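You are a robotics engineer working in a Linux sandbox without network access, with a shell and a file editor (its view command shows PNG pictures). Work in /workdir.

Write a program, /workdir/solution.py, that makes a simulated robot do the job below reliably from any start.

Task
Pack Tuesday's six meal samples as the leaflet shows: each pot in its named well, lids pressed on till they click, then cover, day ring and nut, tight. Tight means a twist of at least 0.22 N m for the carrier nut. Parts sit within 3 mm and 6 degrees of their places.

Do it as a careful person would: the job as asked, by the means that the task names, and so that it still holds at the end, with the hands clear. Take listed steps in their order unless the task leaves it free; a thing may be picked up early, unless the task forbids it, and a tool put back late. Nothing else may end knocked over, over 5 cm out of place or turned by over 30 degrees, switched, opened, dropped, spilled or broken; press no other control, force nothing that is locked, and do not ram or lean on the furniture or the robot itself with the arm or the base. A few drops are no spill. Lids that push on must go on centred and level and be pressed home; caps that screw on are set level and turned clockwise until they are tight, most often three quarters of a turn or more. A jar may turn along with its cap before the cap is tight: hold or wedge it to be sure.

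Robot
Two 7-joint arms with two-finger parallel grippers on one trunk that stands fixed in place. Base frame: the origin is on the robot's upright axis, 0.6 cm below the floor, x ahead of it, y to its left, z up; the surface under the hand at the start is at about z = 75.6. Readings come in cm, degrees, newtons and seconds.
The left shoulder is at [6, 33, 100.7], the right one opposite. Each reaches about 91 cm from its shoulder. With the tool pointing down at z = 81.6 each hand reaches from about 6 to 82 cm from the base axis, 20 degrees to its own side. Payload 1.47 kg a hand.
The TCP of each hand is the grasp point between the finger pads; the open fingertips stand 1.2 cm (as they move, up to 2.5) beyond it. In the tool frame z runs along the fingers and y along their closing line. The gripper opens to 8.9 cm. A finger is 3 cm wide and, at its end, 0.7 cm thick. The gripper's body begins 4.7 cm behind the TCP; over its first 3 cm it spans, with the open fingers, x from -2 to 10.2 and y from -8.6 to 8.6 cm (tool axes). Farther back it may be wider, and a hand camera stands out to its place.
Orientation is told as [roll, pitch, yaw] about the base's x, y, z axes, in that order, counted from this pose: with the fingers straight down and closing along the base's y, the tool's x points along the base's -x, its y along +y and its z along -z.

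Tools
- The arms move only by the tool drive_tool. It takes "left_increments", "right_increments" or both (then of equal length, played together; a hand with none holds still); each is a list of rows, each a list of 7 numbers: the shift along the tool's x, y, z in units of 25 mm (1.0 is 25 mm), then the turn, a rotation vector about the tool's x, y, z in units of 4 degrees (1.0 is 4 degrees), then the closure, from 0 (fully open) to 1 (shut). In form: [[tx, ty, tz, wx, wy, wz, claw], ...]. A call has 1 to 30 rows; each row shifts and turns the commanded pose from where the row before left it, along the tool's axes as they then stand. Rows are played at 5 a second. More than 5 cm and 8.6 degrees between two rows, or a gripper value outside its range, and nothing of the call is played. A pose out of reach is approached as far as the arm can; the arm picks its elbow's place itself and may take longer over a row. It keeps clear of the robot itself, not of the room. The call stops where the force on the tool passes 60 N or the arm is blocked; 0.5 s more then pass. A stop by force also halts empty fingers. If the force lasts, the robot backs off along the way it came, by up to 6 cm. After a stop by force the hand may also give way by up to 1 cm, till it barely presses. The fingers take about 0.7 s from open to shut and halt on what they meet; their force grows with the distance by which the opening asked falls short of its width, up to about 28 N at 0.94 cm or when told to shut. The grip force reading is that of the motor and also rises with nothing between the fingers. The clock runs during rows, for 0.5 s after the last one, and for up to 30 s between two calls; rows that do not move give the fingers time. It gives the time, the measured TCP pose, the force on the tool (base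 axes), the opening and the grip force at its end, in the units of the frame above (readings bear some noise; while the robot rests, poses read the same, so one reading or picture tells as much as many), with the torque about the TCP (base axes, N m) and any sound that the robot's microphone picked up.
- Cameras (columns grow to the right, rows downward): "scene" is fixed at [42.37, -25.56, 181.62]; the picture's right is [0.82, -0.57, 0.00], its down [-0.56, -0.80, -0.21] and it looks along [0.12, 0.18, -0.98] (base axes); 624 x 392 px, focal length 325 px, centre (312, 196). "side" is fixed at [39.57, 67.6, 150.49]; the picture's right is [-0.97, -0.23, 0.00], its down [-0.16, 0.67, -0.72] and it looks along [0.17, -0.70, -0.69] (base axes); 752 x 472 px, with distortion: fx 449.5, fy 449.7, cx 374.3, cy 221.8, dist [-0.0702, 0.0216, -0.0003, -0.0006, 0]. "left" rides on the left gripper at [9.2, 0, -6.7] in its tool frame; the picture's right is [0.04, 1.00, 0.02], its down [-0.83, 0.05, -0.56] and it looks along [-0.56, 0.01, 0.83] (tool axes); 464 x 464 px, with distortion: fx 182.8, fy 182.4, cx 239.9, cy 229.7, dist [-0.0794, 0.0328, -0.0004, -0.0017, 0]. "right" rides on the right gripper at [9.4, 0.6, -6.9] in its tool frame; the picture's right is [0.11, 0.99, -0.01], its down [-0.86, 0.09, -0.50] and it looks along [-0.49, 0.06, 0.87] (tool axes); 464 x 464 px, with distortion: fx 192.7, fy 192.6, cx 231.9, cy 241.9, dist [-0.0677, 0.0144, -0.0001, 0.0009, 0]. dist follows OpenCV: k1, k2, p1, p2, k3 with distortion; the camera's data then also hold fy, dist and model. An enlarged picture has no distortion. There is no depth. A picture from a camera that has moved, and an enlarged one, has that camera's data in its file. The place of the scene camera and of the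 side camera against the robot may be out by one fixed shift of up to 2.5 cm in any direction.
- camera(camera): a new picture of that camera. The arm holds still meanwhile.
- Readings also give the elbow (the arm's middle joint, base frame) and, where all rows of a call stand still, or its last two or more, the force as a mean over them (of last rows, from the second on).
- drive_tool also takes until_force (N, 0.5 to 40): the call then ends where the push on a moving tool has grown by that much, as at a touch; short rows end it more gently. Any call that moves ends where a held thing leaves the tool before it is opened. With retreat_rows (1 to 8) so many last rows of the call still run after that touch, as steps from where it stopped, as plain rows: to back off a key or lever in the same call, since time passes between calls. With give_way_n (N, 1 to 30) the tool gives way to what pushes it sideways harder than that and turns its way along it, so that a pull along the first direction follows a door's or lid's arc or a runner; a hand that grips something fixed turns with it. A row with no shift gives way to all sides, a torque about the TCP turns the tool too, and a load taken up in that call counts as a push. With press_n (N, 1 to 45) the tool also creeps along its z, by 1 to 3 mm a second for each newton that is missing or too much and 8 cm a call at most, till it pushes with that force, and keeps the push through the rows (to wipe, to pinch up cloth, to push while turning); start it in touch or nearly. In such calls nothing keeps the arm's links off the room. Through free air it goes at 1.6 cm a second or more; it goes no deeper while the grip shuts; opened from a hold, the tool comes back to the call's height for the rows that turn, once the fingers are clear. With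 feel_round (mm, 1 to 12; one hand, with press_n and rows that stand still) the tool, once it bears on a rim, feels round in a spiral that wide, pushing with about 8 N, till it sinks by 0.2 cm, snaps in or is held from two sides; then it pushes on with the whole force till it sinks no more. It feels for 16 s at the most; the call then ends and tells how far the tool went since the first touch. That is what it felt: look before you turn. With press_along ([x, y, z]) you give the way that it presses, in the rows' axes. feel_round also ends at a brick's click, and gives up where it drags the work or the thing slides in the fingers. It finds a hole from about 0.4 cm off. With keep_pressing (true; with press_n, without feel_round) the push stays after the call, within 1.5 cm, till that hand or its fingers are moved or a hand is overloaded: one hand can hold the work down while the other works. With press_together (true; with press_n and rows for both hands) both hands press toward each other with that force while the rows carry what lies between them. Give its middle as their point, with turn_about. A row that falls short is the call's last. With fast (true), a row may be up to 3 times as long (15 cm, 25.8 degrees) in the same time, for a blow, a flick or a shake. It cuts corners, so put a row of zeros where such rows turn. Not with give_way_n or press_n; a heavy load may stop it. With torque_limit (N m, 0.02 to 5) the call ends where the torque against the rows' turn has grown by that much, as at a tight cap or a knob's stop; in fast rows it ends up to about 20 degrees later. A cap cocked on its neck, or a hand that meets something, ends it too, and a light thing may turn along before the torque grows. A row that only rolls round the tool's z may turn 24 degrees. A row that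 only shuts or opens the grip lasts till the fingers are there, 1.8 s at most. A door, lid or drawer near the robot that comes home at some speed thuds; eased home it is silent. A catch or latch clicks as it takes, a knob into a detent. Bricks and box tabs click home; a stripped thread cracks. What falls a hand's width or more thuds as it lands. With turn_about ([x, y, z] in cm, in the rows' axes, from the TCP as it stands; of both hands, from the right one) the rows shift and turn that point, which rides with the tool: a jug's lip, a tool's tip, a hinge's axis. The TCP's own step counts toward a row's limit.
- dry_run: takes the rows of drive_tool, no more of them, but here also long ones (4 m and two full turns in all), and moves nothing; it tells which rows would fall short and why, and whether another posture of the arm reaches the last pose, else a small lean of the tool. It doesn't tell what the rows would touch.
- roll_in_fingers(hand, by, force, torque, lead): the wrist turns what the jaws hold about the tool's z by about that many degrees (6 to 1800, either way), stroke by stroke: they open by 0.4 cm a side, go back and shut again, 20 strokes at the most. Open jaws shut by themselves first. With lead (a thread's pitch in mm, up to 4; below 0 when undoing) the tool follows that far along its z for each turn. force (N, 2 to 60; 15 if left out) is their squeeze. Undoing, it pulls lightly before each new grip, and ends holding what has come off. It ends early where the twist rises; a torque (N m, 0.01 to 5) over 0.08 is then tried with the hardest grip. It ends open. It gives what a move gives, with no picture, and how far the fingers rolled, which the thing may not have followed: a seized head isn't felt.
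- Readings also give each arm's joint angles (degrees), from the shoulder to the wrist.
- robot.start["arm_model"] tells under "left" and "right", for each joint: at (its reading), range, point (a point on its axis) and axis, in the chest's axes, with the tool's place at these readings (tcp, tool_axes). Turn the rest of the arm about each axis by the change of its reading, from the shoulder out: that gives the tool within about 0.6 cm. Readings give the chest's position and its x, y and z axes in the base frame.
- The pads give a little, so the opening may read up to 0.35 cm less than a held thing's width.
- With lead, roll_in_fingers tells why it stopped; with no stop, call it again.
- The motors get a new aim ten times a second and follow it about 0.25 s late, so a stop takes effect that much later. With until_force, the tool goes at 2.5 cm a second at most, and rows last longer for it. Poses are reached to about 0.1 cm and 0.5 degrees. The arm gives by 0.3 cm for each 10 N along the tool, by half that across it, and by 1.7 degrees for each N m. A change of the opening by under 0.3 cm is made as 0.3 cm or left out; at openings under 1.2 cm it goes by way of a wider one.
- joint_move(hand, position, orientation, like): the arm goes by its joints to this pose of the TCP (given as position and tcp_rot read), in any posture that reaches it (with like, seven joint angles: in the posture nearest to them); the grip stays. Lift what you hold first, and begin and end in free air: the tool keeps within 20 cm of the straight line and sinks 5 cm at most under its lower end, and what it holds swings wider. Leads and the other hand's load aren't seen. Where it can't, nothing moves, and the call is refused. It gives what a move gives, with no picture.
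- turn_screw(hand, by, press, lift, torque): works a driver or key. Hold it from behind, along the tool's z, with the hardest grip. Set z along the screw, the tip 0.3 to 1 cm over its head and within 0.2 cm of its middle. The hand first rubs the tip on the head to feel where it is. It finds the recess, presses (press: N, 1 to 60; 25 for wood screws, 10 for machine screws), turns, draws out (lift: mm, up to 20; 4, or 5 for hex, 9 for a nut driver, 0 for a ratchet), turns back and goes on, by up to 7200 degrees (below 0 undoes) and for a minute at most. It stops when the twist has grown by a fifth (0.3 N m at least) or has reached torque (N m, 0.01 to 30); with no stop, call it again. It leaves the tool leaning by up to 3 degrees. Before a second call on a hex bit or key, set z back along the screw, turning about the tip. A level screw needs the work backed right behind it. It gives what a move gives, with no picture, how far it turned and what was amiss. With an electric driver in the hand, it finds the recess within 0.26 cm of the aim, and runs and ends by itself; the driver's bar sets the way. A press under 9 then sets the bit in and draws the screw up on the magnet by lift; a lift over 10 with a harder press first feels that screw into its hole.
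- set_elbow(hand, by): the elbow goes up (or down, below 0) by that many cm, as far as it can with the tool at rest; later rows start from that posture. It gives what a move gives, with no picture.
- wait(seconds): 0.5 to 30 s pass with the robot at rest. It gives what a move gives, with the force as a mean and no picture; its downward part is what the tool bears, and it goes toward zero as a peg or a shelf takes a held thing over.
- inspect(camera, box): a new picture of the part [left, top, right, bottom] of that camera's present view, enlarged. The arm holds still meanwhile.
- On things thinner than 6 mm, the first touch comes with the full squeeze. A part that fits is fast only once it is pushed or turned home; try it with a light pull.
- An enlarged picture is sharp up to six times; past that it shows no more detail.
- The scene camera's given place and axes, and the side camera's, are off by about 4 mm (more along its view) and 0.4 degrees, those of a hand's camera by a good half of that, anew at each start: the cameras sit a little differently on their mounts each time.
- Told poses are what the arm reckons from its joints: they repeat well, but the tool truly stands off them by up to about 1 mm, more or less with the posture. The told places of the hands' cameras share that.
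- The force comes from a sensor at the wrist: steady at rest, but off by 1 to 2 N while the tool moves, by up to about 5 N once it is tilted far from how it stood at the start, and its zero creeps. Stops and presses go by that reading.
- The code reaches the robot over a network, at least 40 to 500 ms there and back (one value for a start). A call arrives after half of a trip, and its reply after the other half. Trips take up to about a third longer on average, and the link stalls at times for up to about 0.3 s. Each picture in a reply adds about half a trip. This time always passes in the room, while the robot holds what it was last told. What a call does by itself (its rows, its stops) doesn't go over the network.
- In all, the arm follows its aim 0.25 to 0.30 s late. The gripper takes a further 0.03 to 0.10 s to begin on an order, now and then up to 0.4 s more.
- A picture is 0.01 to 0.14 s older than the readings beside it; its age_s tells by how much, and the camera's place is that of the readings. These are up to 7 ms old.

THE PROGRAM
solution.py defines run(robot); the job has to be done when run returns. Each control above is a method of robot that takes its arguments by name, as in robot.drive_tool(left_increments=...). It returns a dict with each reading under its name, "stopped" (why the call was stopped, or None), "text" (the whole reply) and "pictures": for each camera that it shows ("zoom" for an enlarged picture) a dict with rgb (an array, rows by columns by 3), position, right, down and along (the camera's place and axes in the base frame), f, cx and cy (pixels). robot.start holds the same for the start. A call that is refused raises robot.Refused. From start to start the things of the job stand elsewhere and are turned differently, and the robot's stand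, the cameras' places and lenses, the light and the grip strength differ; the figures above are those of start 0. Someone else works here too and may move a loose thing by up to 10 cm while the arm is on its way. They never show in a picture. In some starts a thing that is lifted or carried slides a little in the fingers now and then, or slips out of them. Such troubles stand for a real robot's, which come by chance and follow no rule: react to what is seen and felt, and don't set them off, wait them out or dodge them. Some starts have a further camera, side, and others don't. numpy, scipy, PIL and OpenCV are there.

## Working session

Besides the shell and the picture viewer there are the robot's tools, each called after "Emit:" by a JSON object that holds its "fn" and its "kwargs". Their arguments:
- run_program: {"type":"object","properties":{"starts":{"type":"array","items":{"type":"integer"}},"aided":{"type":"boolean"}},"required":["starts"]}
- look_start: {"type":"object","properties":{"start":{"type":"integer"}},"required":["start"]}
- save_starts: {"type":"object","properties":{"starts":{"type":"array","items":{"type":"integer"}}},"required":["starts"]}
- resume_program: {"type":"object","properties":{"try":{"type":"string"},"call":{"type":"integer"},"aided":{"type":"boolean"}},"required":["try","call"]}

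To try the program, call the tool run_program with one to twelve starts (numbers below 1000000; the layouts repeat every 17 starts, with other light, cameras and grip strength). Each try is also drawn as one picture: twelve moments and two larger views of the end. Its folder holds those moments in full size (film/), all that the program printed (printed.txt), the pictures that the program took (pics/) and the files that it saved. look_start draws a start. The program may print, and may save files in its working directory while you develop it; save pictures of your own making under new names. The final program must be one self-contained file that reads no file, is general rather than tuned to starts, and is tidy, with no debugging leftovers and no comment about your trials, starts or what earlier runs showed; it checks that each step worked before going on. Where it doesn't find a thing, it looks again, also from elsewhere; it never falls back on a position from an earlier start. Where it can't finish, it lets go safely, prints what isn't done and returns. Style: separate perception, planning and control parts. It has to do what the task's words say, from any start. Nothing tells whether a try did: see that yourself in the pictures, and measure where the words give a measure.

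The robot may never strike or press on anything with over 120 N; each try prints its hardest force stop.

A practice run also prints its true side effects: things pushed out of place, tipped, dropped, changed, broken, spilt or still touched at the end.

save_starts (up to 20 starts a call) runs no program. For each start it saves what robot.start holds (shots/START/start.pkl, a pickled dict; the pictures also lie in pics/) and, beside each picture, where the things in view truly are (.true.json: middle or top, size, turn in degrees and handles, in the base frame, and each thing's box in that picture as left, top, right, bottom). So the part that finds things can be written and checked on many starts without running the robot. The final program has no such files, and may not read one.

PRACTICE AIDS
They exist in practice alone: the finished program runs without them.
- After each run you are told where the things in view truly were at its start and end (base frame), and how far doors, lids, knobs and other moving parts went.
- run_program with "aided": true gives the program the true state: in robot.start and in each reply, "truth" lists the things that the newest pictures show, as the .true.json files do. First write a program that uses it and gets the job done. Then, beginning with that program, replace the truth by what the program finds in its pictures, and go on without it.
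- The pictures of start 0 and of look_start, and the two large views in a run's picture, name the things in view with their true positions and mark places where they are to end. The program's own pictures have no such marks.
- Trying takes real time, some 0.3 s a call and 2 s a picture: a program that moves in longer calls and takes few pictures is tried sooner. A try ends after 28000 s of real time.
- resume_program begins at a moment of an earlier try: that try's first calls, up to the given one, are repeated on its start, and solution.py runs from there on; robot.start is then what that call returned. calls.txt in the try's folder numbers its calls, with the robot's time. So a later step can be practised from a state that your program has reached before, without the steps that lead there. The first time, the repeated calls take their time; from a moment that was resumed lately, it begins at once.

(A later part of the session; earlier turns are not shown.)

```bash
cd /workdir && cat src/1_model.py src/2_vision.py
```

```text
"""Packs Tuesday's meal samples: six pots, six lids, the cover, the day ring and the nut.

Lengths are in cm, angles in degrees and forces in N, in the robot's base frame.
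The file has five parts: models of the things, perception, planning, control and the job.
"""
import itertools
from dataclasses import dataclass, field, replace

import cv2
import numpy as np
from scipy import ndimage
from scipy.optimize import linear_sum_assignment
from scipy.spatial.transform import Rotation

# ======================================================================================
# Models of the things
# ======================================================================================

UP = np.array([0.0, 0.0, 1.0])
POTS = ("peas", "stew", "soup", "berries", "carrots", "mash")  # in the leaflet's order
NEAR, FAR, ALL = 1, -1, 0  # the half of a rim that a camera sees as an edge


class Setback(Exception):
    """A step didn't go as planned; the robot looks at everything anew before it goes on."""


def kind_of(name):
    return "pot" if name in POTS else name.split()[-1]


def lid_step(pot):
    return f"lid on the {pot}"


def unit(vectors):
    return vectors / np.maximum(np.linalg.norm(vectors, axis=-1, keepdims=True), 1e-9)


def grid(*ticks):
    return np.array(list(itertools.product(*ticks)), float)


def rotation(vector):
    return Rotation.from_rotvec(vector, degrees=True).as_matrix()


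def heading(angle):
    """Level unit vectors at these angles from the base's x."""
    angle = np.radians(angle)
    return np.stack([np.cos(angle), np.sin(angle), np.zeros_like(angle)], -1)


def bearing(vector):
    return np.degrees(np.arctan2(vector[..., 1], vector[..., 0]))


def level_distance(a, b):
    return np.linalg.norm(np.asarray(a)[..., :2] - np.asarray(b)[..., :2], axis=-1)


def angle_between(a, b):
    return np.degrees(np.arccos(np.clip(a @ b, -1, 1)))


@dataclass(frozen=True)
class Shape:
    """A round part at its nominal size; heights count from its underside."""
    stack: tuple  # the cylinders that it fills: (radius, bottom, top); the last is gripped
    face: tuple   # the coloured disc that is seen from above: (radius, height)
    rims: tuple   # its sharp circles: (radius, height, visible half)
    tips: tuple   # how high the fingertips may stand in a grasp, the surest first


SHAPES = {
    "pot": Shape(((2.64, 0.0, 5.9),), (2.5, 5.65),
                 ((2.5, 5.9, ALL), (2.5, 5.4, ALL), (2.64, 2.2, NEAR), (2.645, 3.9, NEAR),
                  (2.59, 0.08, NEAR)), (3.0, 4.3)),
    "lid": Shape(((3.0, 0.0, 1.63),), (2.95, 1.55),
                 ((2.88, 1.63, ALL), (3.0, 1.5, NEAR), (3.0, 0.0, NEAR)), (0.35, 0.7, 1.12)),
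    "cover": Shape(((7.6, 0.0, 0.4), (1.68, 0.4, 1.9)), (7.59, 0.4),
                   ((7.59, 0.4, ALL), (1.68, 1.9, ALL), (0.49, 1.9, ALL)), (0.7,)),
    "ring": Shape(((2.64, 0.0, 1.3),), (2.58, 1.25),
                  ((2.53, 1.3, ALL), (2.64, 1.18, NEAR), (2.64, 0.03, NEAR), (0.59, 1.3, ALL)), (0.3, 0.65)),
    "nut": Shape(((1.66, 0.0, 1.9),), (1.6, 1.85),
                 ((1.53, 1.9, ALL), (1.62, 0.5, NEAR), (0.46, 1.9, ALL)), (0.4, 1.15)),
}


def rim_samples(base, axes, rims, count=48):
    """Points on coaxial circles, as rows of: point, outward normal, tangent, visible half."""
    ring = heading(np.arange(count) * 360 / count)
    outward, tangent = ring @ axes.T, np.cross(UP, ring) @ axes.T
    return np.vstack([
        np.column_stack([base + height * axes[:, 2] + radius * outward, outward, tangent,
                         np.full(count, half)]) for radius, height, half in rims])


@dataclass
class Cylinder:
    base: np.ndarray
    axis: np.ndarray
    radius: float
    height: float

    def distance(self, points):
        """Distance of the points from the surface, below zero inside."""
        offset = points - self.base
        along = offset @ self.axis
        out = np.sqrt(np.maximum((offset * offset).sum(-1) - along ** 2, 0)) - self.radius
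        over = np.abs(along - self.height / 2) - self.height / 2
        return (np.hypot(np.maximum(out, 0), np.maximum(over, 0))
                + np.minimum(np.maximum(out, over), 0))

    def shrunk(self, by):
        return Cylinder(self.base + by / 4 * self.axis, self.axis, self.radius - by, self.height - by / 2)

    def hides(self, points, eye):
        """Whether it stands between each point and the eye."""
        start, ray = points - self.base, eye - points
        height, rise = start @ self.axis, ray @ self.axis + 1e-9
        ends = np.sort(np.stack([-height / rise, (self.height - height) / rise]), 0).clip(0, 1)
        start = start - height[..., None] * self.axis
        ray = ray - rise[..., None] * self.axis
        nearest = np.clip(-(start * ray).sum(-1) / ((ray * ray).sum(-1) + 1e-9), *ends)
        miss = np.linalg.norm(start + nearest[..., None] * ray, axis=-1)
        return (ends[1] > ends[0]) & (miss < self.radius + 0.05)


@dataclass
class Box:
    """An upright block, turned about the vertical."""
    centre: np.ndarray
    yaw: float
    half: np.ndarray

    def __post_init__(self):
        self.axes = rotation(self.yaw * UP)

    def distance(self, points):
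        out = np.abs((points - self.centre) @ self.axes) - self.half
        return np.linalg.norm(np.maximum(out, 0), axis=-1) + np.minimum(out.max(-1), 0)

    def hides(self, points, eye):
        start, ray = (points - self.centre) @ self.axes, (eye - points) @ self.axes + 1e-9
        ends = np.sort(np.stack([-self.half - start, self.half - start]) / ray, 0)
        return ends[0].max(-1).clip(0, 1) < ends[1].min(-1).clip(0, 1)


@dataclass(eq=False)
class Part:
    name: str
    kind: str
    scale: float
    base: np.ndarray  # the middle of its underside
    axes: np.ndarray = field(default_factory=lambda: np.eye(3))

    @property
    def shape(self):
        return SHAPES[self.kind]

    @property
    def axis(self):
        return self.axes[:, 2]

    @property
    def lean(self):
        return angle_between(self.axis, UP)

    @property
    def radius(self):
        return self.shape.stack[0][0] * self.scale

    @property
    def height(self):
        return self.shape.stack[-1][2] * self.scale

    @property
    def grip_width(self):
        return 2 * self.shape.stack[-1][0] * self.scale

    @property
    def middle(self):
        return self.base + self.axis * self.height / 2

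    @property
    def top(self):
        return self.base + self.axis * self.height

    def rims(self):
        return rim_samples(self.base, self.axes, [
            (r * self.scale, h * self.scale, half) for r, h, half in self.shape.rims])

    def solids(self):
        return [Cylinder(self.base + self.axis * low * self.scale, self.axis, r * self.scale,
                         (high - low) * self.scale) for r, low, high in self.shape.stack]

    def moved(self, shift, turn=np.eye(3), pivot=np.zeros(3)):
        return replace(self, base=turn @ (self.base - pivot) + pivot + shift, axes=turn @ self.axes)

    def upright_at(self, base):
        return replace(self, base=np.array(base, float), axes=np.eye(3))


@dataclass
class Carrier:
    """The plate with its six wells and its post; heights count from the top of the plate."""
    centre: np.ndarray
    yaw: float  # towards the first well
    scale: float
    names: tuple = ()  # of the wells, counter-clockwise

    PLATE_RADIUS, PLATE_HEIGHT = 11.0, 1.22
    WELL_CIRCLE, WELL_INSIDE, WELL_OUTSIDE, WELL_HEIGHT = 7.28, 2.717, 3.212, 1.42
    POST_RADIUS, SHOULDER, ROD_RADIUS, ROD_TOP = 0.92, 6.47, 0.4, 11.32
    WELL_FACE = (2.97, 1.2)  # the circle that a well's wall makes from above: radius, height

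    @property
    def table(self):
        return self.centre[2] - self.PLATE_HEIGHT * self.scale

    def wells(self):
        return self.centre + self.WELL_CIRCLE * self.scale * heading(self.yaw + 60 * np.arange(6))

    def well(self, name):
        return self.wells()[self.names.index(name)]

    def on_post(self, height):
        return self.centre + UP * height * self.scale

    def rims(self):
        inside, outside, top = self.scale * np.array(
            [self.WELL_INSIDE, self.WELL_OUTSIDE, self.WELL_HEIGHT])
        rims = [(outside, top, FAR), (outside, 0, NEAR), (inside, 0.88 * top, NEAR), (inside, 0, FAR)]
        return np.vstack([rim_samples(well, np.eye(3), rims, 36) for well in self.wells()])

    def post(self):
        k = self.scale
        return [Cylinder(self.centre, UP, self.POST_RADIUS * k, self.SHOULDER * k),
                Cylinder(self.centre, UP, self.ROD_RADIUS * k, self.ROD_TOP * k)]

    def solids(self):
        k = self.scale
        plate = Cylinder(self.on_post(-self.PLATE_HEIGHT), UP, self.PLATE_RADIUS * k,
                         self.PLATE_HEIGHT * k)
        return [plate] + self.post() + [
            Cylinder(well, UP, self.WELL_OUTSIDE * k, self.WELL_HEIGHT * k) for well in self.wells()]


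@dataclass
class Tray:
    centre: np.ndarray  # of its underside
    yaw: float
    scale: float
    half: np.ndarray    # from its centre to its rim, along and across

    HALF_SIZE, FLOOR_HEIGHT, RIM_HEIGHT = np.array([17.85, 12.75]), 0.52, 1.5

    def corners(self):
        signs = np.array([[1, 1, 0], [1, -1, 0], [-1, 1, 0], [-1, -1, 0]])
        return self.centre + signs * np.r_[self.half, 0] @ rotation(self.yaw * UP).T

    def floor(self):
        return Box(self.centre, self.yaw, np.r_[self.half, self.FLOOR_HEIGHT * self.scale])

    def rim(self):
        """Its sloping walls, each as two steps."""
        (a, b), top = self.half, self.RIM_HEIGHT * self.scale
        return [Box(self.centre + side * (out + 0.6 - thick) * heading(self.yaw + turn), self.yaw + turn,
                    np.array([thick, length + 0.5, height]))
                for turn, out, length in ((0, a, b), (90, b, a)) for side in (-1, 1)
                for thick, height in ((0.4, 0.67 * top), (0.27, top))]


@dataclass
class Cart:
    front: np.ndarray  # a point on the front edge of its top
    yaw: float

    SHELF_DEPTH, SHELF_HEIGHT = 35.8, 14.1  # the lip of the shelf on which the leaflet stands

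    def top(self):
        return Box(self.front + 25 * heading(self.yaw) - 10 * UP, self.yaw, np.array([26.0, 60.0, 10.0]))

    def shelf(self):
        """The space that the shelf and the leaflet take up."""
        centre = self.front + (self.SHELF_DEPTH + 9.7) * heading(self.yaw) + (self.SHELF_HEIGHT + 29) * UP
        return Box(centre, self.yaw, np.array([10.0, 32.0, 30.0]))


@dataclass
class Scene:
    """What the robot believes about the things before it."""
    carrier: Carrier
    cart: Cart
    trays: list = field(default_factory=list)
    loose: list = field(default_factory=list)   # the parts that are not packed
    packed: dict = field(default_factory=dict)  # the parts in the carrier, by their step

    def with_carrier_moved(self, shift, turn):
        centre, turning = self.carrier.centre, rotation(turn * UP)
        return replace(
            self, carrier=replace(self.carrier, centre=centre + shift, yaw=self.carrier.yaw + turn),
            packed={step: part.moved(shift, turning, centre) for step, part in self.packed.items()})

    def floor_under(self, point):
        place = np.r_[point[:2], self.carrier.table]
        on_tray = any(tray.floor().distance(place) < 0 for tray in self.trays)
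        return place + UP * on_tray * Tray.FLOOR_HEIGHT * self.carrier.scale

    def part_solids(self, without=()):
        parts = [part for part in [*self.loose, *self.packed.values()] if part not in without]
        return [solid for part in parts for solid in part.solids()]

    def things(self, without=()):
        """The cylinders of the carrier and of the parts."""
        return self.carrier.solids() + self.part_solids(without)

    def obstacles(self, without=()):
        """All that a hand keeps clear of; the cart's top is lowered to let fingertips near it."""
        top = self.cart.top()
        return [replace(top, centre=top.centre - 0.5 * UP), self.cart.shelf(), *self.things(without),
                *(side for tray in self.trays for side in tray.rim())]


# ======================================================================================
# Perception
# ======================================================================================

class View:
    """A picture and its camera; error is the camera's shift and turn on its mount."""

    def __init__(self, picture, error=np.zeros(6), hand=()):
        self.picture = picture
        self.hand = list(hand)  # the solids of the hand that carries the camera
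        axes = np.column_stack([picture[key] for key in ("right", "down", "along")])
        self.eye = np.asarray(picture["position"]) + axes @ error[:3]
        self.axes = axes @ rotation(error[3:])
        self.size = np.array(picture["rgb"].shape[1::-1])
        self.blurred = {}

    def corrected(self, error):
        return View(self.picture, error, self.hand)

    def project(self, points):
        data = self.picture
        local = (points - self.eye) @ self.axes
        depth = np.maximum(local[..., 2], 0.01)
        x, y = np.clip(local[..., 0] / depth, -2, 2), np.clip(local[..., 1] / depth, -2, 2)
        if data.get("dist") is not None:
            k1, k2, p1, p2, k3 = data["dist"]
            r2 = np.minimum(x * x + y * y, 3.0)
            gain = 1 + r2 * (k1 + r2 * (k2 + r2 * k3))
            x, y = (x * gain + 2 * p1 * x * y + p2 * (r2 + 2 * x * x),
                    y * gain + p1 * (r2 + 2 * y * y) + 2 * p2 * x * y)
        return np.stack([data["f"] * x + data["cx"], data.get("fy", data["f"]) * y + data["cy"]], -1)

    def shows(self, points, blockers=()):
        pixels = self.project(points)
        seen = ((pixels > 3) & (pixels < self.size - 3)).all(-1)
        for solid in [*self.hand, *blockers]:
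            seen &= ~solid.hides(points, self.eye)
        return seen

    def sample(self, pixels, blur=0.5):
        """The colours at a two-dimensional array of pixel places."""
        if blur not in self.blurred:
            self.blurred[blur] = cv2.GaussianBlur(np.asarray(self.picture["rgb"], np.float32), (0, 0), blur)
        pixels = (pixels - 0.5).astype(np.float32)
        return cv2.remap(self.blurred[blur], pixels[..., 0], pixels[..., 1], cv2.INTER_LINEAR,
                         borderMode=cv2.BORDER_REPLICATE)

    def pixels_per_cm(self, point):
        return self.picture["f"] / max((point - self.eye) @ self.axes[:, 2], 5.0)

    def edges_across(self, pixels, normals, span):
        """The strongest edges within span of each pixel: their offsets and their weights."""
        steps = np.arange(-np.ceil(span) - 2, np.ceil(span) + 2.1, 0.5)
        profile = self.sample(pixels[:, None] + normals[:, None] * steps[:, None], 0.7)
        slope = np.linalg.norm(ndimage.gaussian_filter1d(profile, 1.3, axis=1, order=1), axis=2)
        before, here, after = slope[:, 3:-5], slope[:, 4:-4], slope[:, 5:-3]
        strength = here / (1.0 + profile[:, 4:-4].mean(2) / 60) * ((here > before) & (here >= after))
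        offset = steps[4:-4] + 0.25 * (before - after) / np.minimum(before - 2 * here + after, -1e-6)
        best = np.argsort(-strength, axis=1)[:, :4]
        strength = np.take_along_axis(strength, best, 1)
        return np.take_along_axis(offset, best, 1), strength ** 3 / (1 + strength ** 3)


@dataclass
class Fit:
    values: np.ndarray
    support: float  # the share of the visible rim points that lie on an edge
    count: int      # how many rim points were visible


def visible_rims(view, samples, blockers):
    facing = (unit(view.eye - samples[:, :3]) * samples[:, 3:6]).sum(1)
    half = samples[:, 9]
    return ((half == ALL) | (facing * half > 0.03)) & view.shows(samples[:, :3], blockers)


def rim_normals(view, samples):
    """The directions, in the picture, that cross the rims."""
    along = view.project(samples[:, :3] + 0.01 * samples[:, 6:9]) - view.project(samples[:, :3])
    return unit(along[:, ::-1] * [1, -1])


def rim_scores(views, samples, shifts, blockers=()):
    """For each shift of the rims, roughly what share of them lies on edges."""
    scores = [np.zeros((len(shifts), 1))]
    for view in views:
        if len(seen := samples[visible_rims(view, samples, blockers)]):
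            pixels = view.project(seen[:, :3] + shifts[:, None])
            across = rim_normals(view, seen) * max(1.0, 0.1 * view.pixels_per_cm(seen[0, :3]))
            before, after = view.sample(pixels - across), view.sample(pixels + across)
            contrast = ((after - before) ** 2).sum(2) / (6 + (before + after).mean(2) / 20) ** 2
            scores.append(contrast / (1 + contrast))
    return np.hstack(scores).mean(1)


def fit_rims(views, model, spread, search, blockers=(), mount_spread=None):
    """Draws a model's rims onto the edges in the views, from up to `search` cm away.

    model(values) gives the rim samples; the values start at zero and have this prior spread.
    With mount_spread, the camera's error on its mount is fitted as six further values.
    """
    size = len(spread)
    spread = np.r_[spread, [] if mount_spread is None else mount_spread]
    values = np.zeros(len(spread))
    nudges = np.vstack([0 * spread, np.diag(spread * 1e-3)])
    support, count = 0.0, 0
    for stage, reach in enumerate([*np.geomspace(search, 0.12, 5), 0.08]):
        trials = [model(trial[:size]) for trial in values + nudges]
        if stage % 3 == 0:
            visible = [visible_rims(view, trials[0], blockers) for view in views]
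        rows = []
        for view, seen in zip(views, visible):
            if not seen.any():
                continue
            cameras = [view if mount_spread is None else view.corrected(trial[size:])
                       for trial in values + nudges]
            samples = trials[0][seen]
            pixels = np.stack([c.project(t[seen, :3]) for c, t in zip(cameras, trials)])
            normals = rim_normals(cameras[0], samples)
            span = max(reach * view.pixels_per_cm(samples[:, :3].mean(0)), 2.0)
            slopes = ((pixels[1:] - pixels[0]) * normals).sum(2).T * 1e3
            offsets, weights = view.edges_across(pixels[0], normals, span)
            rows.append((slopes / span, offsets / span, weights))
        if not rows:
            return Fit(values, 0.0, 0)
        slopes, offsets, weights = (np.vstack(column) for column in zip(*rows))
        step = np.zeros(len(spread))
        for width in (0.6, 0.5, 0.4, 0.33, 0.33):
            match = weights * np.exp(-0.5 * ((offsets - (slopes @ step)[:, None]) / width) ** 2)
            total = match.sum(1)
            target = (match * offsets).sum(1) / (total + 1e-9)
            weighted = slopes.T * (total / (total + 0.3) / width ** 2)
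            step = np.linalg.solve(weighted @ slopes + np.eye(len(spread)),
                                   weighted @ target - values / spread)
        values = values + step * spread
        on_edge = np.abs(offsets - (slopes @ step)[:, None]) < 0.7
        support, count = float((weights * on_edge).max(1).mean()), len(weights)
    return Fit(values, support, count)


class TopView:
    """A view redrawn as a map of the level plane through `middle`; rows run along x."""
    STEP = 0.2

    def __init__(self, view, middle, reach, blockers=()):
        xs, ys = (np.arange(-half, half, self.STEP) for half in np.broadcast_to(reach, 2))
        self.points = middle + np.stack(np.meshgrid(xs, ys, [0.0], indexing="ij"), -1)[:, :, 0]
        blur = max(0.5, 0.4 * self.STEP * view.pixels_per_cm(middle))
        self.colours = view.sample(view.project(self.points), min(blur, 2.5))
        coarse = view.shows(self.points[2::4, 2::4], blockers).astype(np.float32)
        self.seen = cv2.resize(coarse, (len(ys), len(xs)), interpolation=cv2.INTER_NEAREST)
        smooth = cv2.GaussianBlur(self.colours, (0, 0), 0.7)
        dx, dy = np.gradient(smooth, axis=(0, 1))
        floor = (1.0 + smooth.mean(2) / 35) ** 2
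        weight = self.seen / ((dx * dx + dy * dy).sum(2) + floor)
        # The strength of the edges, times the cosine and the sine of twice their direction.
        self.edges = (dx * dx - dy * dy).sum(2) * weight, 2 * (dx * dy).sum(2) * weight

    def circles(self, radius):
        """How much of a circle round each point is an edge, and how much of it is in view."""
        ticks = np.arange(-int(radius / self.STEP) - 3, int(radius / self.STEP) + 4) * self.STEP
        x, y = np.meshgrid(ticks, ticks, indexing="ij")
        ring = np.exp(-0.5 * ((np.hypot(x, y) - radius) / (0.5 * self.STEP)) ** 2)
        ring, twice = ring / ring.sum(), 2 * np.arctan2(y, x)

        def gather(image, kernel):
            return cv2.filter2D(image, -1, kernel, borderType=cv2.BORDER_CONSTANT)

        score = gather(self.edges[0], ring * np.cos(twice)) + gather(self.edges[1], ring * np.sin(twice))
        return score, gather(self.seen, ring)


def find_carrier(view, middle, reach, scales, tops=(Carrier.WELL_FACE,)):
    """The best place for the plate and a ring of six circles, each like one of `tops`."""
    plate_map = TopView(view, middle, reach)
    top_maps = [TopView(view, middle + UP * height * np.mean(scales), reach) for _, height in tops]
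    best = (-1.0, None)
    for scale in scales:
        plate = ndimage.maximum_filter(plate_map.circles(Carrier.PLATE_RADIUS * scale)[0], 3)
        wells = np.max([top_map.circles(radius * scale)[0]
                        for top_map, (radius, _) in zip(top_maps, tops)], 0)
        for yaw in range(0, 60, 2):
            shifts = Carrier(np.zeros(3), yaw, scale).wells()[:, :2] / TopView.STEP
            total = plate + sum(np.roll(wells, -shift, (0, 1)) for shift in shifts.round().astype(int))
            place = np.unravel_index(total.argmax(), total.shape)
            if total[place] / 7 > best[0]:
                best = (total[place] / 7, Carrier(plate_map.points[place], float(yaw), scale))
    return best


def fit_carrier(views, carrier, spread, search, blockers=(), mount_spread=None):
    """Fits the wells; spread is that of x, y, z, yaw and scale."""
    def varied(values):
        return replace(carrier, centre=carrier.centre + values[:3], yaw=carrier.yaw + values[3],
                       scale=carrier.scale + values[4])

    fit = fit_rims(views, lambda values: varied(values).rims(), spread, search,
                   [*carrier.post(), *blockers], mount_spread)
    return varied(fit.values), fit


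def sight_carrier(view, middle, reach):
    """The carrier as one view shows it, if its plate were as high as `middle`; or None."""
    score, carrier = find_carrier(view, middle, reach, np.arange(0.8, 1.17, 0.04))
    if score < 0.45:
        return None
    for search in (1.2, 0.5):
        carrier, _ = fit_carrier([view], carrier, [1, 1, 0.01, 3, 0.04], search)
    return carrier


def at_height(carrier, view, height):
    """The carrier that looks the same in this view, with its plate at another height."""
    ratio = (view.eye[2] - height) / (view.eye[2] - carrier.centre[2])
    return replace(carrier, centre=view.eye + ratio * (carrier.centre - view.eye), scale=ratio * carrier.scale)


def triangulate_carrier(views, sightings):
    """The carrier where the lines of sight to its sightings cross."""
    rays = [unit(seen.centre - view.eye) for view, seen in zip(views, sightings)]
    across = [np.eye(3) - np.outer(ray, ray) for ray in rays]
    centre = np.linalg.solve(sum(across), sum(a @ view.eye for a, view in zip(across, views)))
    return at_height(sightings[0], views[0], centre[2])


def calibrate_camera(views, carrier):
    """Fits the carrier, of known height, together with the error of the camera that took the views."""
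    results = [fit_carrier(views, carrier, [1, 1, 0.005, 3, 0.04], search, mount_spread=[0.25] * 6)
               for search in (1.5, 0.8, 0.5)]
    return max(results, key=lambda result: result[1].support)
```

```bash
cd /workdir && cat src/3_survey.py src/6_control.py
```

```text
def find_tray(views, middle, scale):
    """The tray near `middle`, from the dark line of its rim, and how clear that line is."""
    maps = [TopView(view, middle + UP * Tray.RIM_HEIGHT * scale, 32) for view in views]
    line = 0
    for top in maps:
        light = cv2.GaussianBlur(np.log(top.colours.mean(2) + 8), (0, 0), 0.7)
        darker = cv2.morphologyEx(light, cv2.MORPH_BLACKHAT, np.ones((7, 7)))
        line = line + top.seen * darker / (darker + 0.15)
    line /= np.maximum(sum(top.seen for top in maps), 1)
    size, best = len(line), (-1.0, None)
    for yaw in np.arange(-90, 90, 0.75):
        turn = cv2.getRotationMatrix2D((size / 2, size / 2), -yaw, 1)
        turned = cv2.warpAffine(line, turn, (size, size))
        nominal = np.round(Tray.HALF_SIZE * scale / TopView.STEP).astype(int)
        ends, sides = cv2.blur(turned, (2 * nominal[1] - 9, 1)), cv2.blur(turned, (1, 2 * nominal[0] - 9))
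        for a, b in itertools.product(*(2 * nominal[:, None] + [-1, 0, 1])):
            total = (np.roll(ends, a // 2, 0) + np.roll(ends, a // 2 - a, 0)
                     + np.roll(sides, b // 2, 1) + np.roll(sides, b // 2 - b, 1)) / 4
            place = np.unravel_index(total.argmax(), total.shape)
            if total[place] > best[0]:
                offset = np.r_[np.add(place, [a % 2 / 2, b % 2 / 2]) - size / 2, 0] * TopView.STEP
                best = (total[place], Tray(middle + rotation(yaw * UP) @ offset, yaw, scale,
                                           np.array([a, b]) / 2 * TopView.STEP))
    return best


def line_contrast(view, anchors, yaw, lengths):
    """For lines through the anchors, square to yaw: how much lighter their far side is."""
    points = anchors[:, None] + lengths[:, None] * heading(yaw + 90)
    pixels = view.project(points)
    normals = unit(view.project(points + 0.1 * heading(yaw + 90)) - pixels)[..., ::-1] * [-1, 1]
    before, after = (np.log(view.sample(pixels + side * normals, 1.0).mean(2) + 8) for side in (-1.5, 1.5))
    inside = ((pixels > 3) & (pixels < view.size - 3)).all(-1)
    return (np.tanh((after - before) / 0.15) * inside).mean(1)


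def find_cart(front_views, shelf_views, carrier, trays):
    """The cart, from the lines of its front edge and of its shelf's lip."""
    best = (-np.inf, None)
    for yaw in np.arange(-10, 10.1, 0.5):
        ahead = heading(yaw)
        fronts = carrier.on_post(-Carrier.PLATE_HEIGHT) - np.arange(9, 32, 0.15)[:, None] * ahead
        lips = fronts + Cart.SHELF_DEPTH * ahead + Cart.SHELF_HEIGHT * UP
        edge = sum(np.abs(line_contrast(view, fronts, yaw, np.arange(-42, 42, 1.5))) for view in front_views)
        lip = sum(line_contrast(view, lips, yaw, np.arange(-20, 20, 1.5)) for view in shelf_views)
        score = edge + 0.7 * ndimage.maximum_filter1d(lip, 3)
        for tray in trays:
            score[fronts @ ahead > (tray.corners() @ ahead).min() + 1.5] -= 1
        if score.max() > best[0]:
            best = (score.max(), Cart(fronts[score.argmax()], yaw))
    return best[1]


# Each colour as: redness, greenness against blue, and lightness against the grey round it.
COLOURS = {
    "peas": (0.01, 0.47, 0.10), "stew": (0.36, 0.12, 0.01), "soup": (0.62, 0.07, 0.14),
    "berries": (0.12, -0.31, 0.03), "carrots": (0.56, 0.22, 0.20), "mash": (0.13, 0.16, 0.20),
    "lid": (-0.40, -0.32, 0.15), "cover": (0.04, 0.04, 0.20), "nut": (0.05, 0.04, -0.10),
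    "Monday ring": (-0.45, 0.08, 0.10), "Tuesday ring": (0.38, 0.44, 0.21),
    "Wednesday ring": (0.42, -0.15, 0.18),
}


def colour_at(view, points):
    """The middling colour at these points, against the grey of their surroundings."""
    ticks = np.arange(-12, 12, 0.6)
    around = points.mean(0) + np.stack(np.meshgrid(ticks, ticks, [0.0]), -1)[:, :, 0]
    greys = np.log(view.sample(view.project(around), 1.5)[view.shows(around)] + 4)
    casts = greys - greys.mean(1, keepdims=True)
    off_grey = np.linalg.norm(casts - np.median(casts, 0), axis=1)
    cast = np.median(casts[off_grey <= np.median(off_grey)], 0)
    red, green, blue = rgb = np.median(view.sample(view.project(points[None]))[0] + 4, 0) / np.exp(cast)
    return np.array([(red - (green + blue) / 2) / rgb.max(), 0.866 * (green - blue) / rgb.max(),
                     0.25 * (np.log(rgb.max()) - np.median(greys))])


def mean_colour(views, points, blockers):
    seen = [(view, view.shows(points, blockers)) for view in views]
    colours = [colour_at(view, points[shown]) for view, shown in seen if shown.mean() > 0.4]
    return np.mean(colours, 0) if colours else np.full(3, 9.0)


def colour_costs(colours, names):
    known = np.array([COLOURS[name] for name in names])
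    return ((np.reshape(colours, (-1, 1, 3)) - known) ** 2).sum(2)


def well_colour(views, carrier, well):
    ring = carrier.scale * (3.03 * heading(np.arange(0, 360, 10.0)) + Carrier.WELL_HEIGHT * UP)
    return mean_colour(views, well + ring, carrier.post())


def name_wells(views, carrier):
    colours = [well_colour(views, carrier, well) for well in carrier.wells()]
    return tuple(POTS[index] for index in linear_sum_assignment(colour_costs(colours, POTS))[1])


def face_colour(views, part, blockers):
    radius, height = part.scale * np.array(part.shape.face)
    spots = np.vstack([share * radius * heading(np.arange(0, 360, 20.0)) for share in (0.45, 0.6, 0.75)])
    return mean_colour(views, part.base + (spots + height * UP) @ part.axes.T, blockers)


def fit_part(views, part, spread, search, blockers=(), axes=np.eye(3)):
    """Fits a part's rims; spread is that of its shifts along, and its turns about, the axes."""
    def varied(values):
        return part.moved(axes @ values[:3], rotation(axes @ values[3:]), part.middle)

    fits = [fit_rims(views, lambda values: varied(values).rims(), spread, reach, blockers)
            for reach in {0.2, search}]
    fit = max(fits, key=lambda fit: fit.support)
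    return varied(fit.values), fit


# How far a part may be from where it is thought to be: shifts along and turns about x, y, z.
STANDING = [0.5, 0.5, 0.02, 0.01, 0.01, 0.01]
SEATED = [0.1, 0.1, 0.05, 0.01, 0.01, 0.01]
ON_THREAD = [0.08, 0.08, 0.4, 0.01, 0.01, 0.01]
IN_HAND = [0.3, 0.05, 0.3, 0.5, 3.0, 0.5]  # in tool axes
UNSETTLED = [0.5, 0.5, 0.5, 5.0, 5.0, 5.0]
CLEAR_FIT, CLEAR_ASSEMBLY = 0.58, 0.5  # the supports from which on a fit is believed


def circle_places(views, middle, reach, radius, blockers=()):
    """Where the views agree on a level circle of this radius, the clearest first."""
    maps = [TopView(view, middle, reach, blockers) for view in views]
    scores, shares = zip(*(top.circles(radius) for top in maps))
    score = sum(ndimage.maximum_filter(one, 3) for one in scores) / np.maximum(sum(shares), 1.5)
    score = cv2.GaussianBlur(score, (0, 0), 0.7)
    peaks = (score == ndimage.maximum_filter(score, 11)) & (score > 0.25)
    return maps[0].points[peaks][np.argsort(-score[peaks])]


def find_standing(views, scene, kind, names):
    """Those of the named parts of one kind that stand upright on a tray or on the cart."""
    scale, solids = scene.carrier.scale, scene.things()
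    radius, height = scale * np.array(SHAPES[kind].face)
    middle = scene.carrier.on_post(Tray.FLOOR_HEIGHT - Carrier.PLATE_HEIGHT) + height * UP
    guesses = (Part(kind, kind, scale, scene.floor_under(place))
               for place in circle_places(views, middle, (28, 48), radius, [scene.cart.shelf()]))
    free = (part for part in guesses if all(solid.distance(part.middle) > 0.7 * radius for solid in solids))
    found, colours, doubts, blockers = [], [], [], [scene.cart.shelf(), *solids]
    shifts = grid(*[np.linspace(-1.2, 1.2, 17)] * 2, [0])
    for part in itertools.islice(free, len(names) + 9):
        near = [view for view in views if view.shows(part.top)]
        part = part.moved(shifts[rim_scores(near, part.rims(), shifts, blockers).argmax()])
        part, fit = fit_part(near, part, STANDING, 0.4, blockers)
        if fit.support > 0.45 and all(level_distance(part.base, other.base) > radius for other in found):
            found.append(part)
            colours.append(face_colour(near, part, blockers))
            doubts.append(0.3 * (1 - fit.support))
    costs = np.minimum(colour_costs(colours, names) + np.reshape(doubts, (-1, 1)), 0.25)
    return [replace(found[i], name=names[j]) for i, j in zip(*linear_sum_assignment(costs))
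            if costs[i, j] < 0.25]


def find_parts(views, scene, names):
    """Puts those of the named parts that the views show among the scene's loose parts."""
    for kind in ("cover", "pot", "lid", "ring", "nut"):
        if wanted := [name for name in names if kind_of(name) == kind]:
            scene.loose += find_standing(views, scene, kind, wanted)


def fit_assembly(views, scene, search, blockers=()):
    """The scene with the carrier, and all that is packed in it, where the views show them."""
    carrier = scene.carrier
    parts = [part for step, part in scene.packed.items()
             if lid_step(step) not in scene.packed and part.kind not in ("ring", "nut")]
    plate = [(Carrier.PLATE_RADIUS * carrier.scale, 0.0, FAR)]
    samples = np.vstack([carrier.rims(), rim_samples(carrier.centre, np.eye(3), plate, 120),
                         *(part.rims() for part in parts)])

    def model(values):
        turned = (samples[:, :9] - np.r_[carrier.centre, np.zeros(6)]).reshape(-1, 3)
        turned = (turned @ rotation(values[3] * UP).T).reshape(-1, 9)
        return np.column_stack([turned[:, :3] + carrier.centre + values[:3], turned[:, 3:], samples[:, 9]])

    cores = [solid.shrunk(0.2) for solid in scene.part_solids()]
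    fit = fit_rims(views, model, [0.5, 0.5, 0.1, 3], search, [*blockers, *carrier.post(), *cores])
    return scene.with_carrier_moved(np.r_[fit.values[:2], 0], fit.values[3]), fit


def find_assembly(view, scene):
    """Like fit_assembly, for a carrier that may have been moved and turned; or None."""
    fitted, fit = fit_assembly([view], scene, 0.6)
    if fit.support > CLEAR_ASSEMBLY:
        return fitted
    carrier = scene.carrier
    tops = (Carrier.WELL_FACE, SHAPES["pot"].face, (SHAPES["lid"].face[0], 6.3))
    _, seen = find_carrier(view, carrier.centre, 26, [carrier.scale], tops)
    options = []
    for turn in (seen.yaw - carrier.yaw + 30) % 60 - 30 + np.arange(-180, 180, 60):
        moved, fit = fit_assembly([view], scene.with_carrier_moved(seen.centre - carrier.centre, turn), 1.2)
        doubt = abs(turn) / 1000 - fit.support
        for name in POTS:
            if name not in moved.packed:
                doubt += colour_costs(well_colour([view], moved.carrier, moved.carrier.well(name)), [name]).item()
            elif lid_step(name) not in moved.packed:
                doubt += colour_costs(face_colour([view], moved.packed[name], ()), [name]).item()
        if fit.support > CLEAR_ASSEMBLY:
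            options.append((doubt, moved))
    return min(options, key=lambda option: option[0])[1] if options else None


# ======================================================================================
# Control
# ======================================================================================

class Hand:
    """One arm with its gripper and its camera."""
    REST_POSTURE = [-30, -30, 0, 138, 0, 70, -125]

    def __init__(self, robot, side):
        self.robot, self.side, self.arm = robot, side, Arm(side)
        self.opening = FULL_OPENING  # as asked of the fingers
        self.held = None             # the part in the fingers, in tool axes
        self.clicks = 0              # how many of its moves made something click
        self.mount_error = np.zeros(6)
        self.read(robot.start)
        self.lens = robot.camera(camera=side)["pictures"][side]
        self.mount = self.pose.axes.T @ (self.lens["position"] - self.pose.position)
        self.mount_axes = {key: self.pose.axes.T @ self.lens[key] for key in ("right", "down", "along")}

    def read(self, reply):
        def reading(name):
            return np.array(reply[f"{self.side}_{name}"], float)

        turn = Rotation.from_euler("xyz", reading("tcp_rot"), degrees=True).as_matrix()
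        self.pose = Pose(reading("position"), turn @ FINGERS_DOWN)
        self.force, self.torque = reading("ft_force"), reading("ft_torque")
        self.width = float(reading("grip_width"))
        self.joints = reading("joint angles")
        sounds = [line for line in reply.get("text", "").splitlines() if "heard" in line]
        self.clicks += sum(line.count("snap") + line.count("click") - line.count("pop") for line in sounds)
        self.stopped = reply.get("stopped")

    @property
    def facing(self):
        """The side, seen from above, on which the camera rides."""
        return self.pose.axes[:, 0] * [1, 1, 0]

    def rows(self, poses):
        """Rows from the present pose through these; what one loses by rounding, the next makes up."""
        rows, at = [], self.pose
        for pose in poses:
            shift = (at.axes.T @ (pose.position - at.position)).round(2)
            turn = Rotation.from_matrix(at.axes.T @ pose.axes).as_rotvec(degrees=True).round(1)
            at = Pose(at.position + at.axes @ shift, at.axes @ rotation(turn))
            rows.append(np.r_[shift / 2.5, turn / 4, 1 - self.opening / FULL_OPENING].tolist())
        return rows

    def play(self, rows, **options):
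        """Plays rows of any number; tells whether they all ran."""
        for first in range(0, len(rows), 30):
            increments = {f"{self.side}_increments": rows[first:first + 30]}
            self.read(self.robot.drive_tool(**increments, **options))
            if self.held is not None and (
                    "left the tool" in str(self.stopped) or self.width < self.opening + 0.3):
                name, self.held = self.held.name, None
                raise Setback(f"the {name} slipped out of the {self.side} hand")
            if self.stopped:
                return False
        return True

    def travel(self, waypoints):
        """Goes through free air, starting and ending gently."""
        step = 4.0 if self.held is None else 2.5
        poses = [self.pose]
        for waypoint in waypoints:
            if not (np.allclose(waypoint.position, poses[-1].position)
                    and np.allclose(waypoint.axes, poses[-1].axes)):
                poses += self.arm.between(poses[-1], waypoint, step, 8.0)
        if len(poses) == 1:
            return
        poses[-1:] = self.arm.between(*poses[-2:], step / 2, 8.0)
        poses[:2] = self.arm.between(*poses[:2], step / 2, 8.0)
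        if not self.play(self.rows(poses)):
            raise Setback(f"the {self.side} hand was stopped: {self.stopped}")
        if np.linalg.norm(self.pose.position - poses[-1].position) > 1.5:
            raise Setback(f"the {self.side} hand fell short of its aim")

    def feel(self, goal, force=5.0, step=0.5, by=None):
        """Goes to the goal, by way of `by`, unless it touches something; tells whether it got there."""
        way = [self.pose, goal] if by is None else [self.pose, by, goal]
        poses = [pose for a, b in itertools.pairwise(way) for pose in self.arm.between(a, b, step, 3.0)]
        return self.play(self.rows(poses), until_force=force)

    def feel_round(self):
        """Bears down lightly and circles, till the held part drops into or onto its seat."""
        self.play(self.rows([self.pose] * 3), press_n=8.0, feel_round=3.0,
                  press_along=(-self.pose.axes[2]).tolist())

    def settle(self):
        """Holds still for fresh and steady readings."""
        self.play(self.rows([self.pose] * 4))

    def shift(self, vector, step=1.0):
        """Shifts the arm's aim, whatever the tool bears on."""
        count = int(np.linalg.norm(vector) / step) + 1
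        return self.play(self.rows([self.pose.moved(vector * (i + 1) / count) for i in range(count)]))

    def back_off(self, distance):
        """Takes any push off the tool and draws it back along its fingers."""
        self.shift(1.2 * UP)
        self.feel(self.pose.moved(-distance * self.pose.axes[:, 2]), 10.0)

    def roll(self, angle, step, shift=np.zeros(3), **options):
        """Turns the arm's aim about the tool's axis, clockwise from above, and shifts it on the way."""
        shares = np.linspace(0, 1, int(np.ceil(abs(angle) / step)) + 1)[1:]
        poses = [Pose(self.pose.position + share * shift, self.pose.axes @ rotation(share * angle * UP))
                 for share in shares]
        return self.play(self.rows(poses), **options)

    def set_fingers(self, opening):
        self.opening, self.held = min(opening, FULL_OPENING), None
        self.play(self.rows([self.pose]))

    def grip(self, part):
        """Shuts the fingers on the part, which centres it between them."""
        self.set_fingers(part.grip_width - 1.4)
        if abs(self.width + 0.1 - part.grip_width) > 0.4:
            raise Setback(f"the fingers read {self.width:.1f} cm, not the width of the {part.name}")
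        held = self.pose.to_tool(part)
        self.held = held.moved(-held.middle * [0, 1, 0])

    def let_go(self):
        self.set_fingers(self.width + 0.1 + 2 * FINGER_GAP)

    def push_down(self, force, until=lambda: False):
        """From a touch on, adds to the push step by step; gives how far the aim was shifted.

        Under a load the arm also gives way outwards, so its aim is led inwards as it sinks.
        """
        inward = unit((self.arm.shoulder - self.pose.position) * [1, 1, 0])
        total = np.zeros(3)
        self.settle()
        while self.force[2] < force - 2 and total[2] > -6 and not until():
            depth = 0.065 * min(force - self.force[2], 8)
            step = depth * (0.3 * inward - UP) + 0.012 * self.force * [1, 1, 0]
            if not self.shift(step, 0.3):
                return np.zeros(3)
            total += step
        return total

    def twist(self, torque, angle):
        """Grips and turns on in small steps, by `angle` at most; tells whether the torque was reached."""
        unloaded = self.torque[2]
        self.set_fingers(0.0)
        for _ in range(int(angle / 3)):
            self.roll(3.0, 1.5)
            if self.torque[2] - unloaded >= torque:
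                return True
        return False

    def take_rest_posture(self):
        rest = self.arm.rest
        self.read(self.robot.joint_move(
            hand=self.side, position=rest.position.tolist(),
            orientation=[0.0, 0.0, float(bearing(-rest.axes[:, 0]))], like=self.REST_POSTURE))

    def viewpoint(self, target, spin, tilt, distance):
        """A pose from which the camera sees the target clear of the fingers."""
        along = self.mount_axes["along"]
        edge = np.degrees(np.arctan2(-along[0], along[2]) - np.arctan(self.lens["cy"] / self.lens["f"]))
        sight = rotation([0, -(max(edge, -15) + 45) / 2, 0]) @ UP
        outward = bearing(target - self.arm.shoulder)
        axes = tool_axes(outward + self.arm.sign * spin, tilt)
        upright = Pose(target - axes @ (self.mount + distance * sight), axes)
        poses = [upright.moved(0, rotation(lean * heading(outward - 90)), target)
                 for lean in range(0, 45, 3)]
        return max(poses, key=lambda pose: min(self.arm.spare_reach(pose), 1.0))

    def look(self, points, margin=1.0):
        """An enlarged picture of these points, with a margin round them."""
        camera = dict(self.lens, position=self.pose.position + self.pose.axes @ self.mount,
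                      **{key: self.pose.axes @ axis for key, axis in self.mount_axes.items()})
        whole = View(camera, self.mount_error)
        around = np.reshape(points, (-1, 1, 3)) + margin * heading(np.arange(8) * 45.0)
        pixels = whole.project(around.reshape(-1, 3)).clip(0, whole.size)
        size = np.clip(np.ptp(pixels, axis=0).max(), whole.size.min() / 6, whole.size.min())
        corner = np.clip((pixels.min(0) + pixels.max(0) - size) / 2, 0, whole.size - size).astype(int)
        reply = self.robot.inspect(camera=self.side, box=[*corner.tolist(), *(corner + int(size)).tolist()])
        return View(reply["pictures"]["zoom"], self.mount_error, hand_solids(self.pose, self.width))
```

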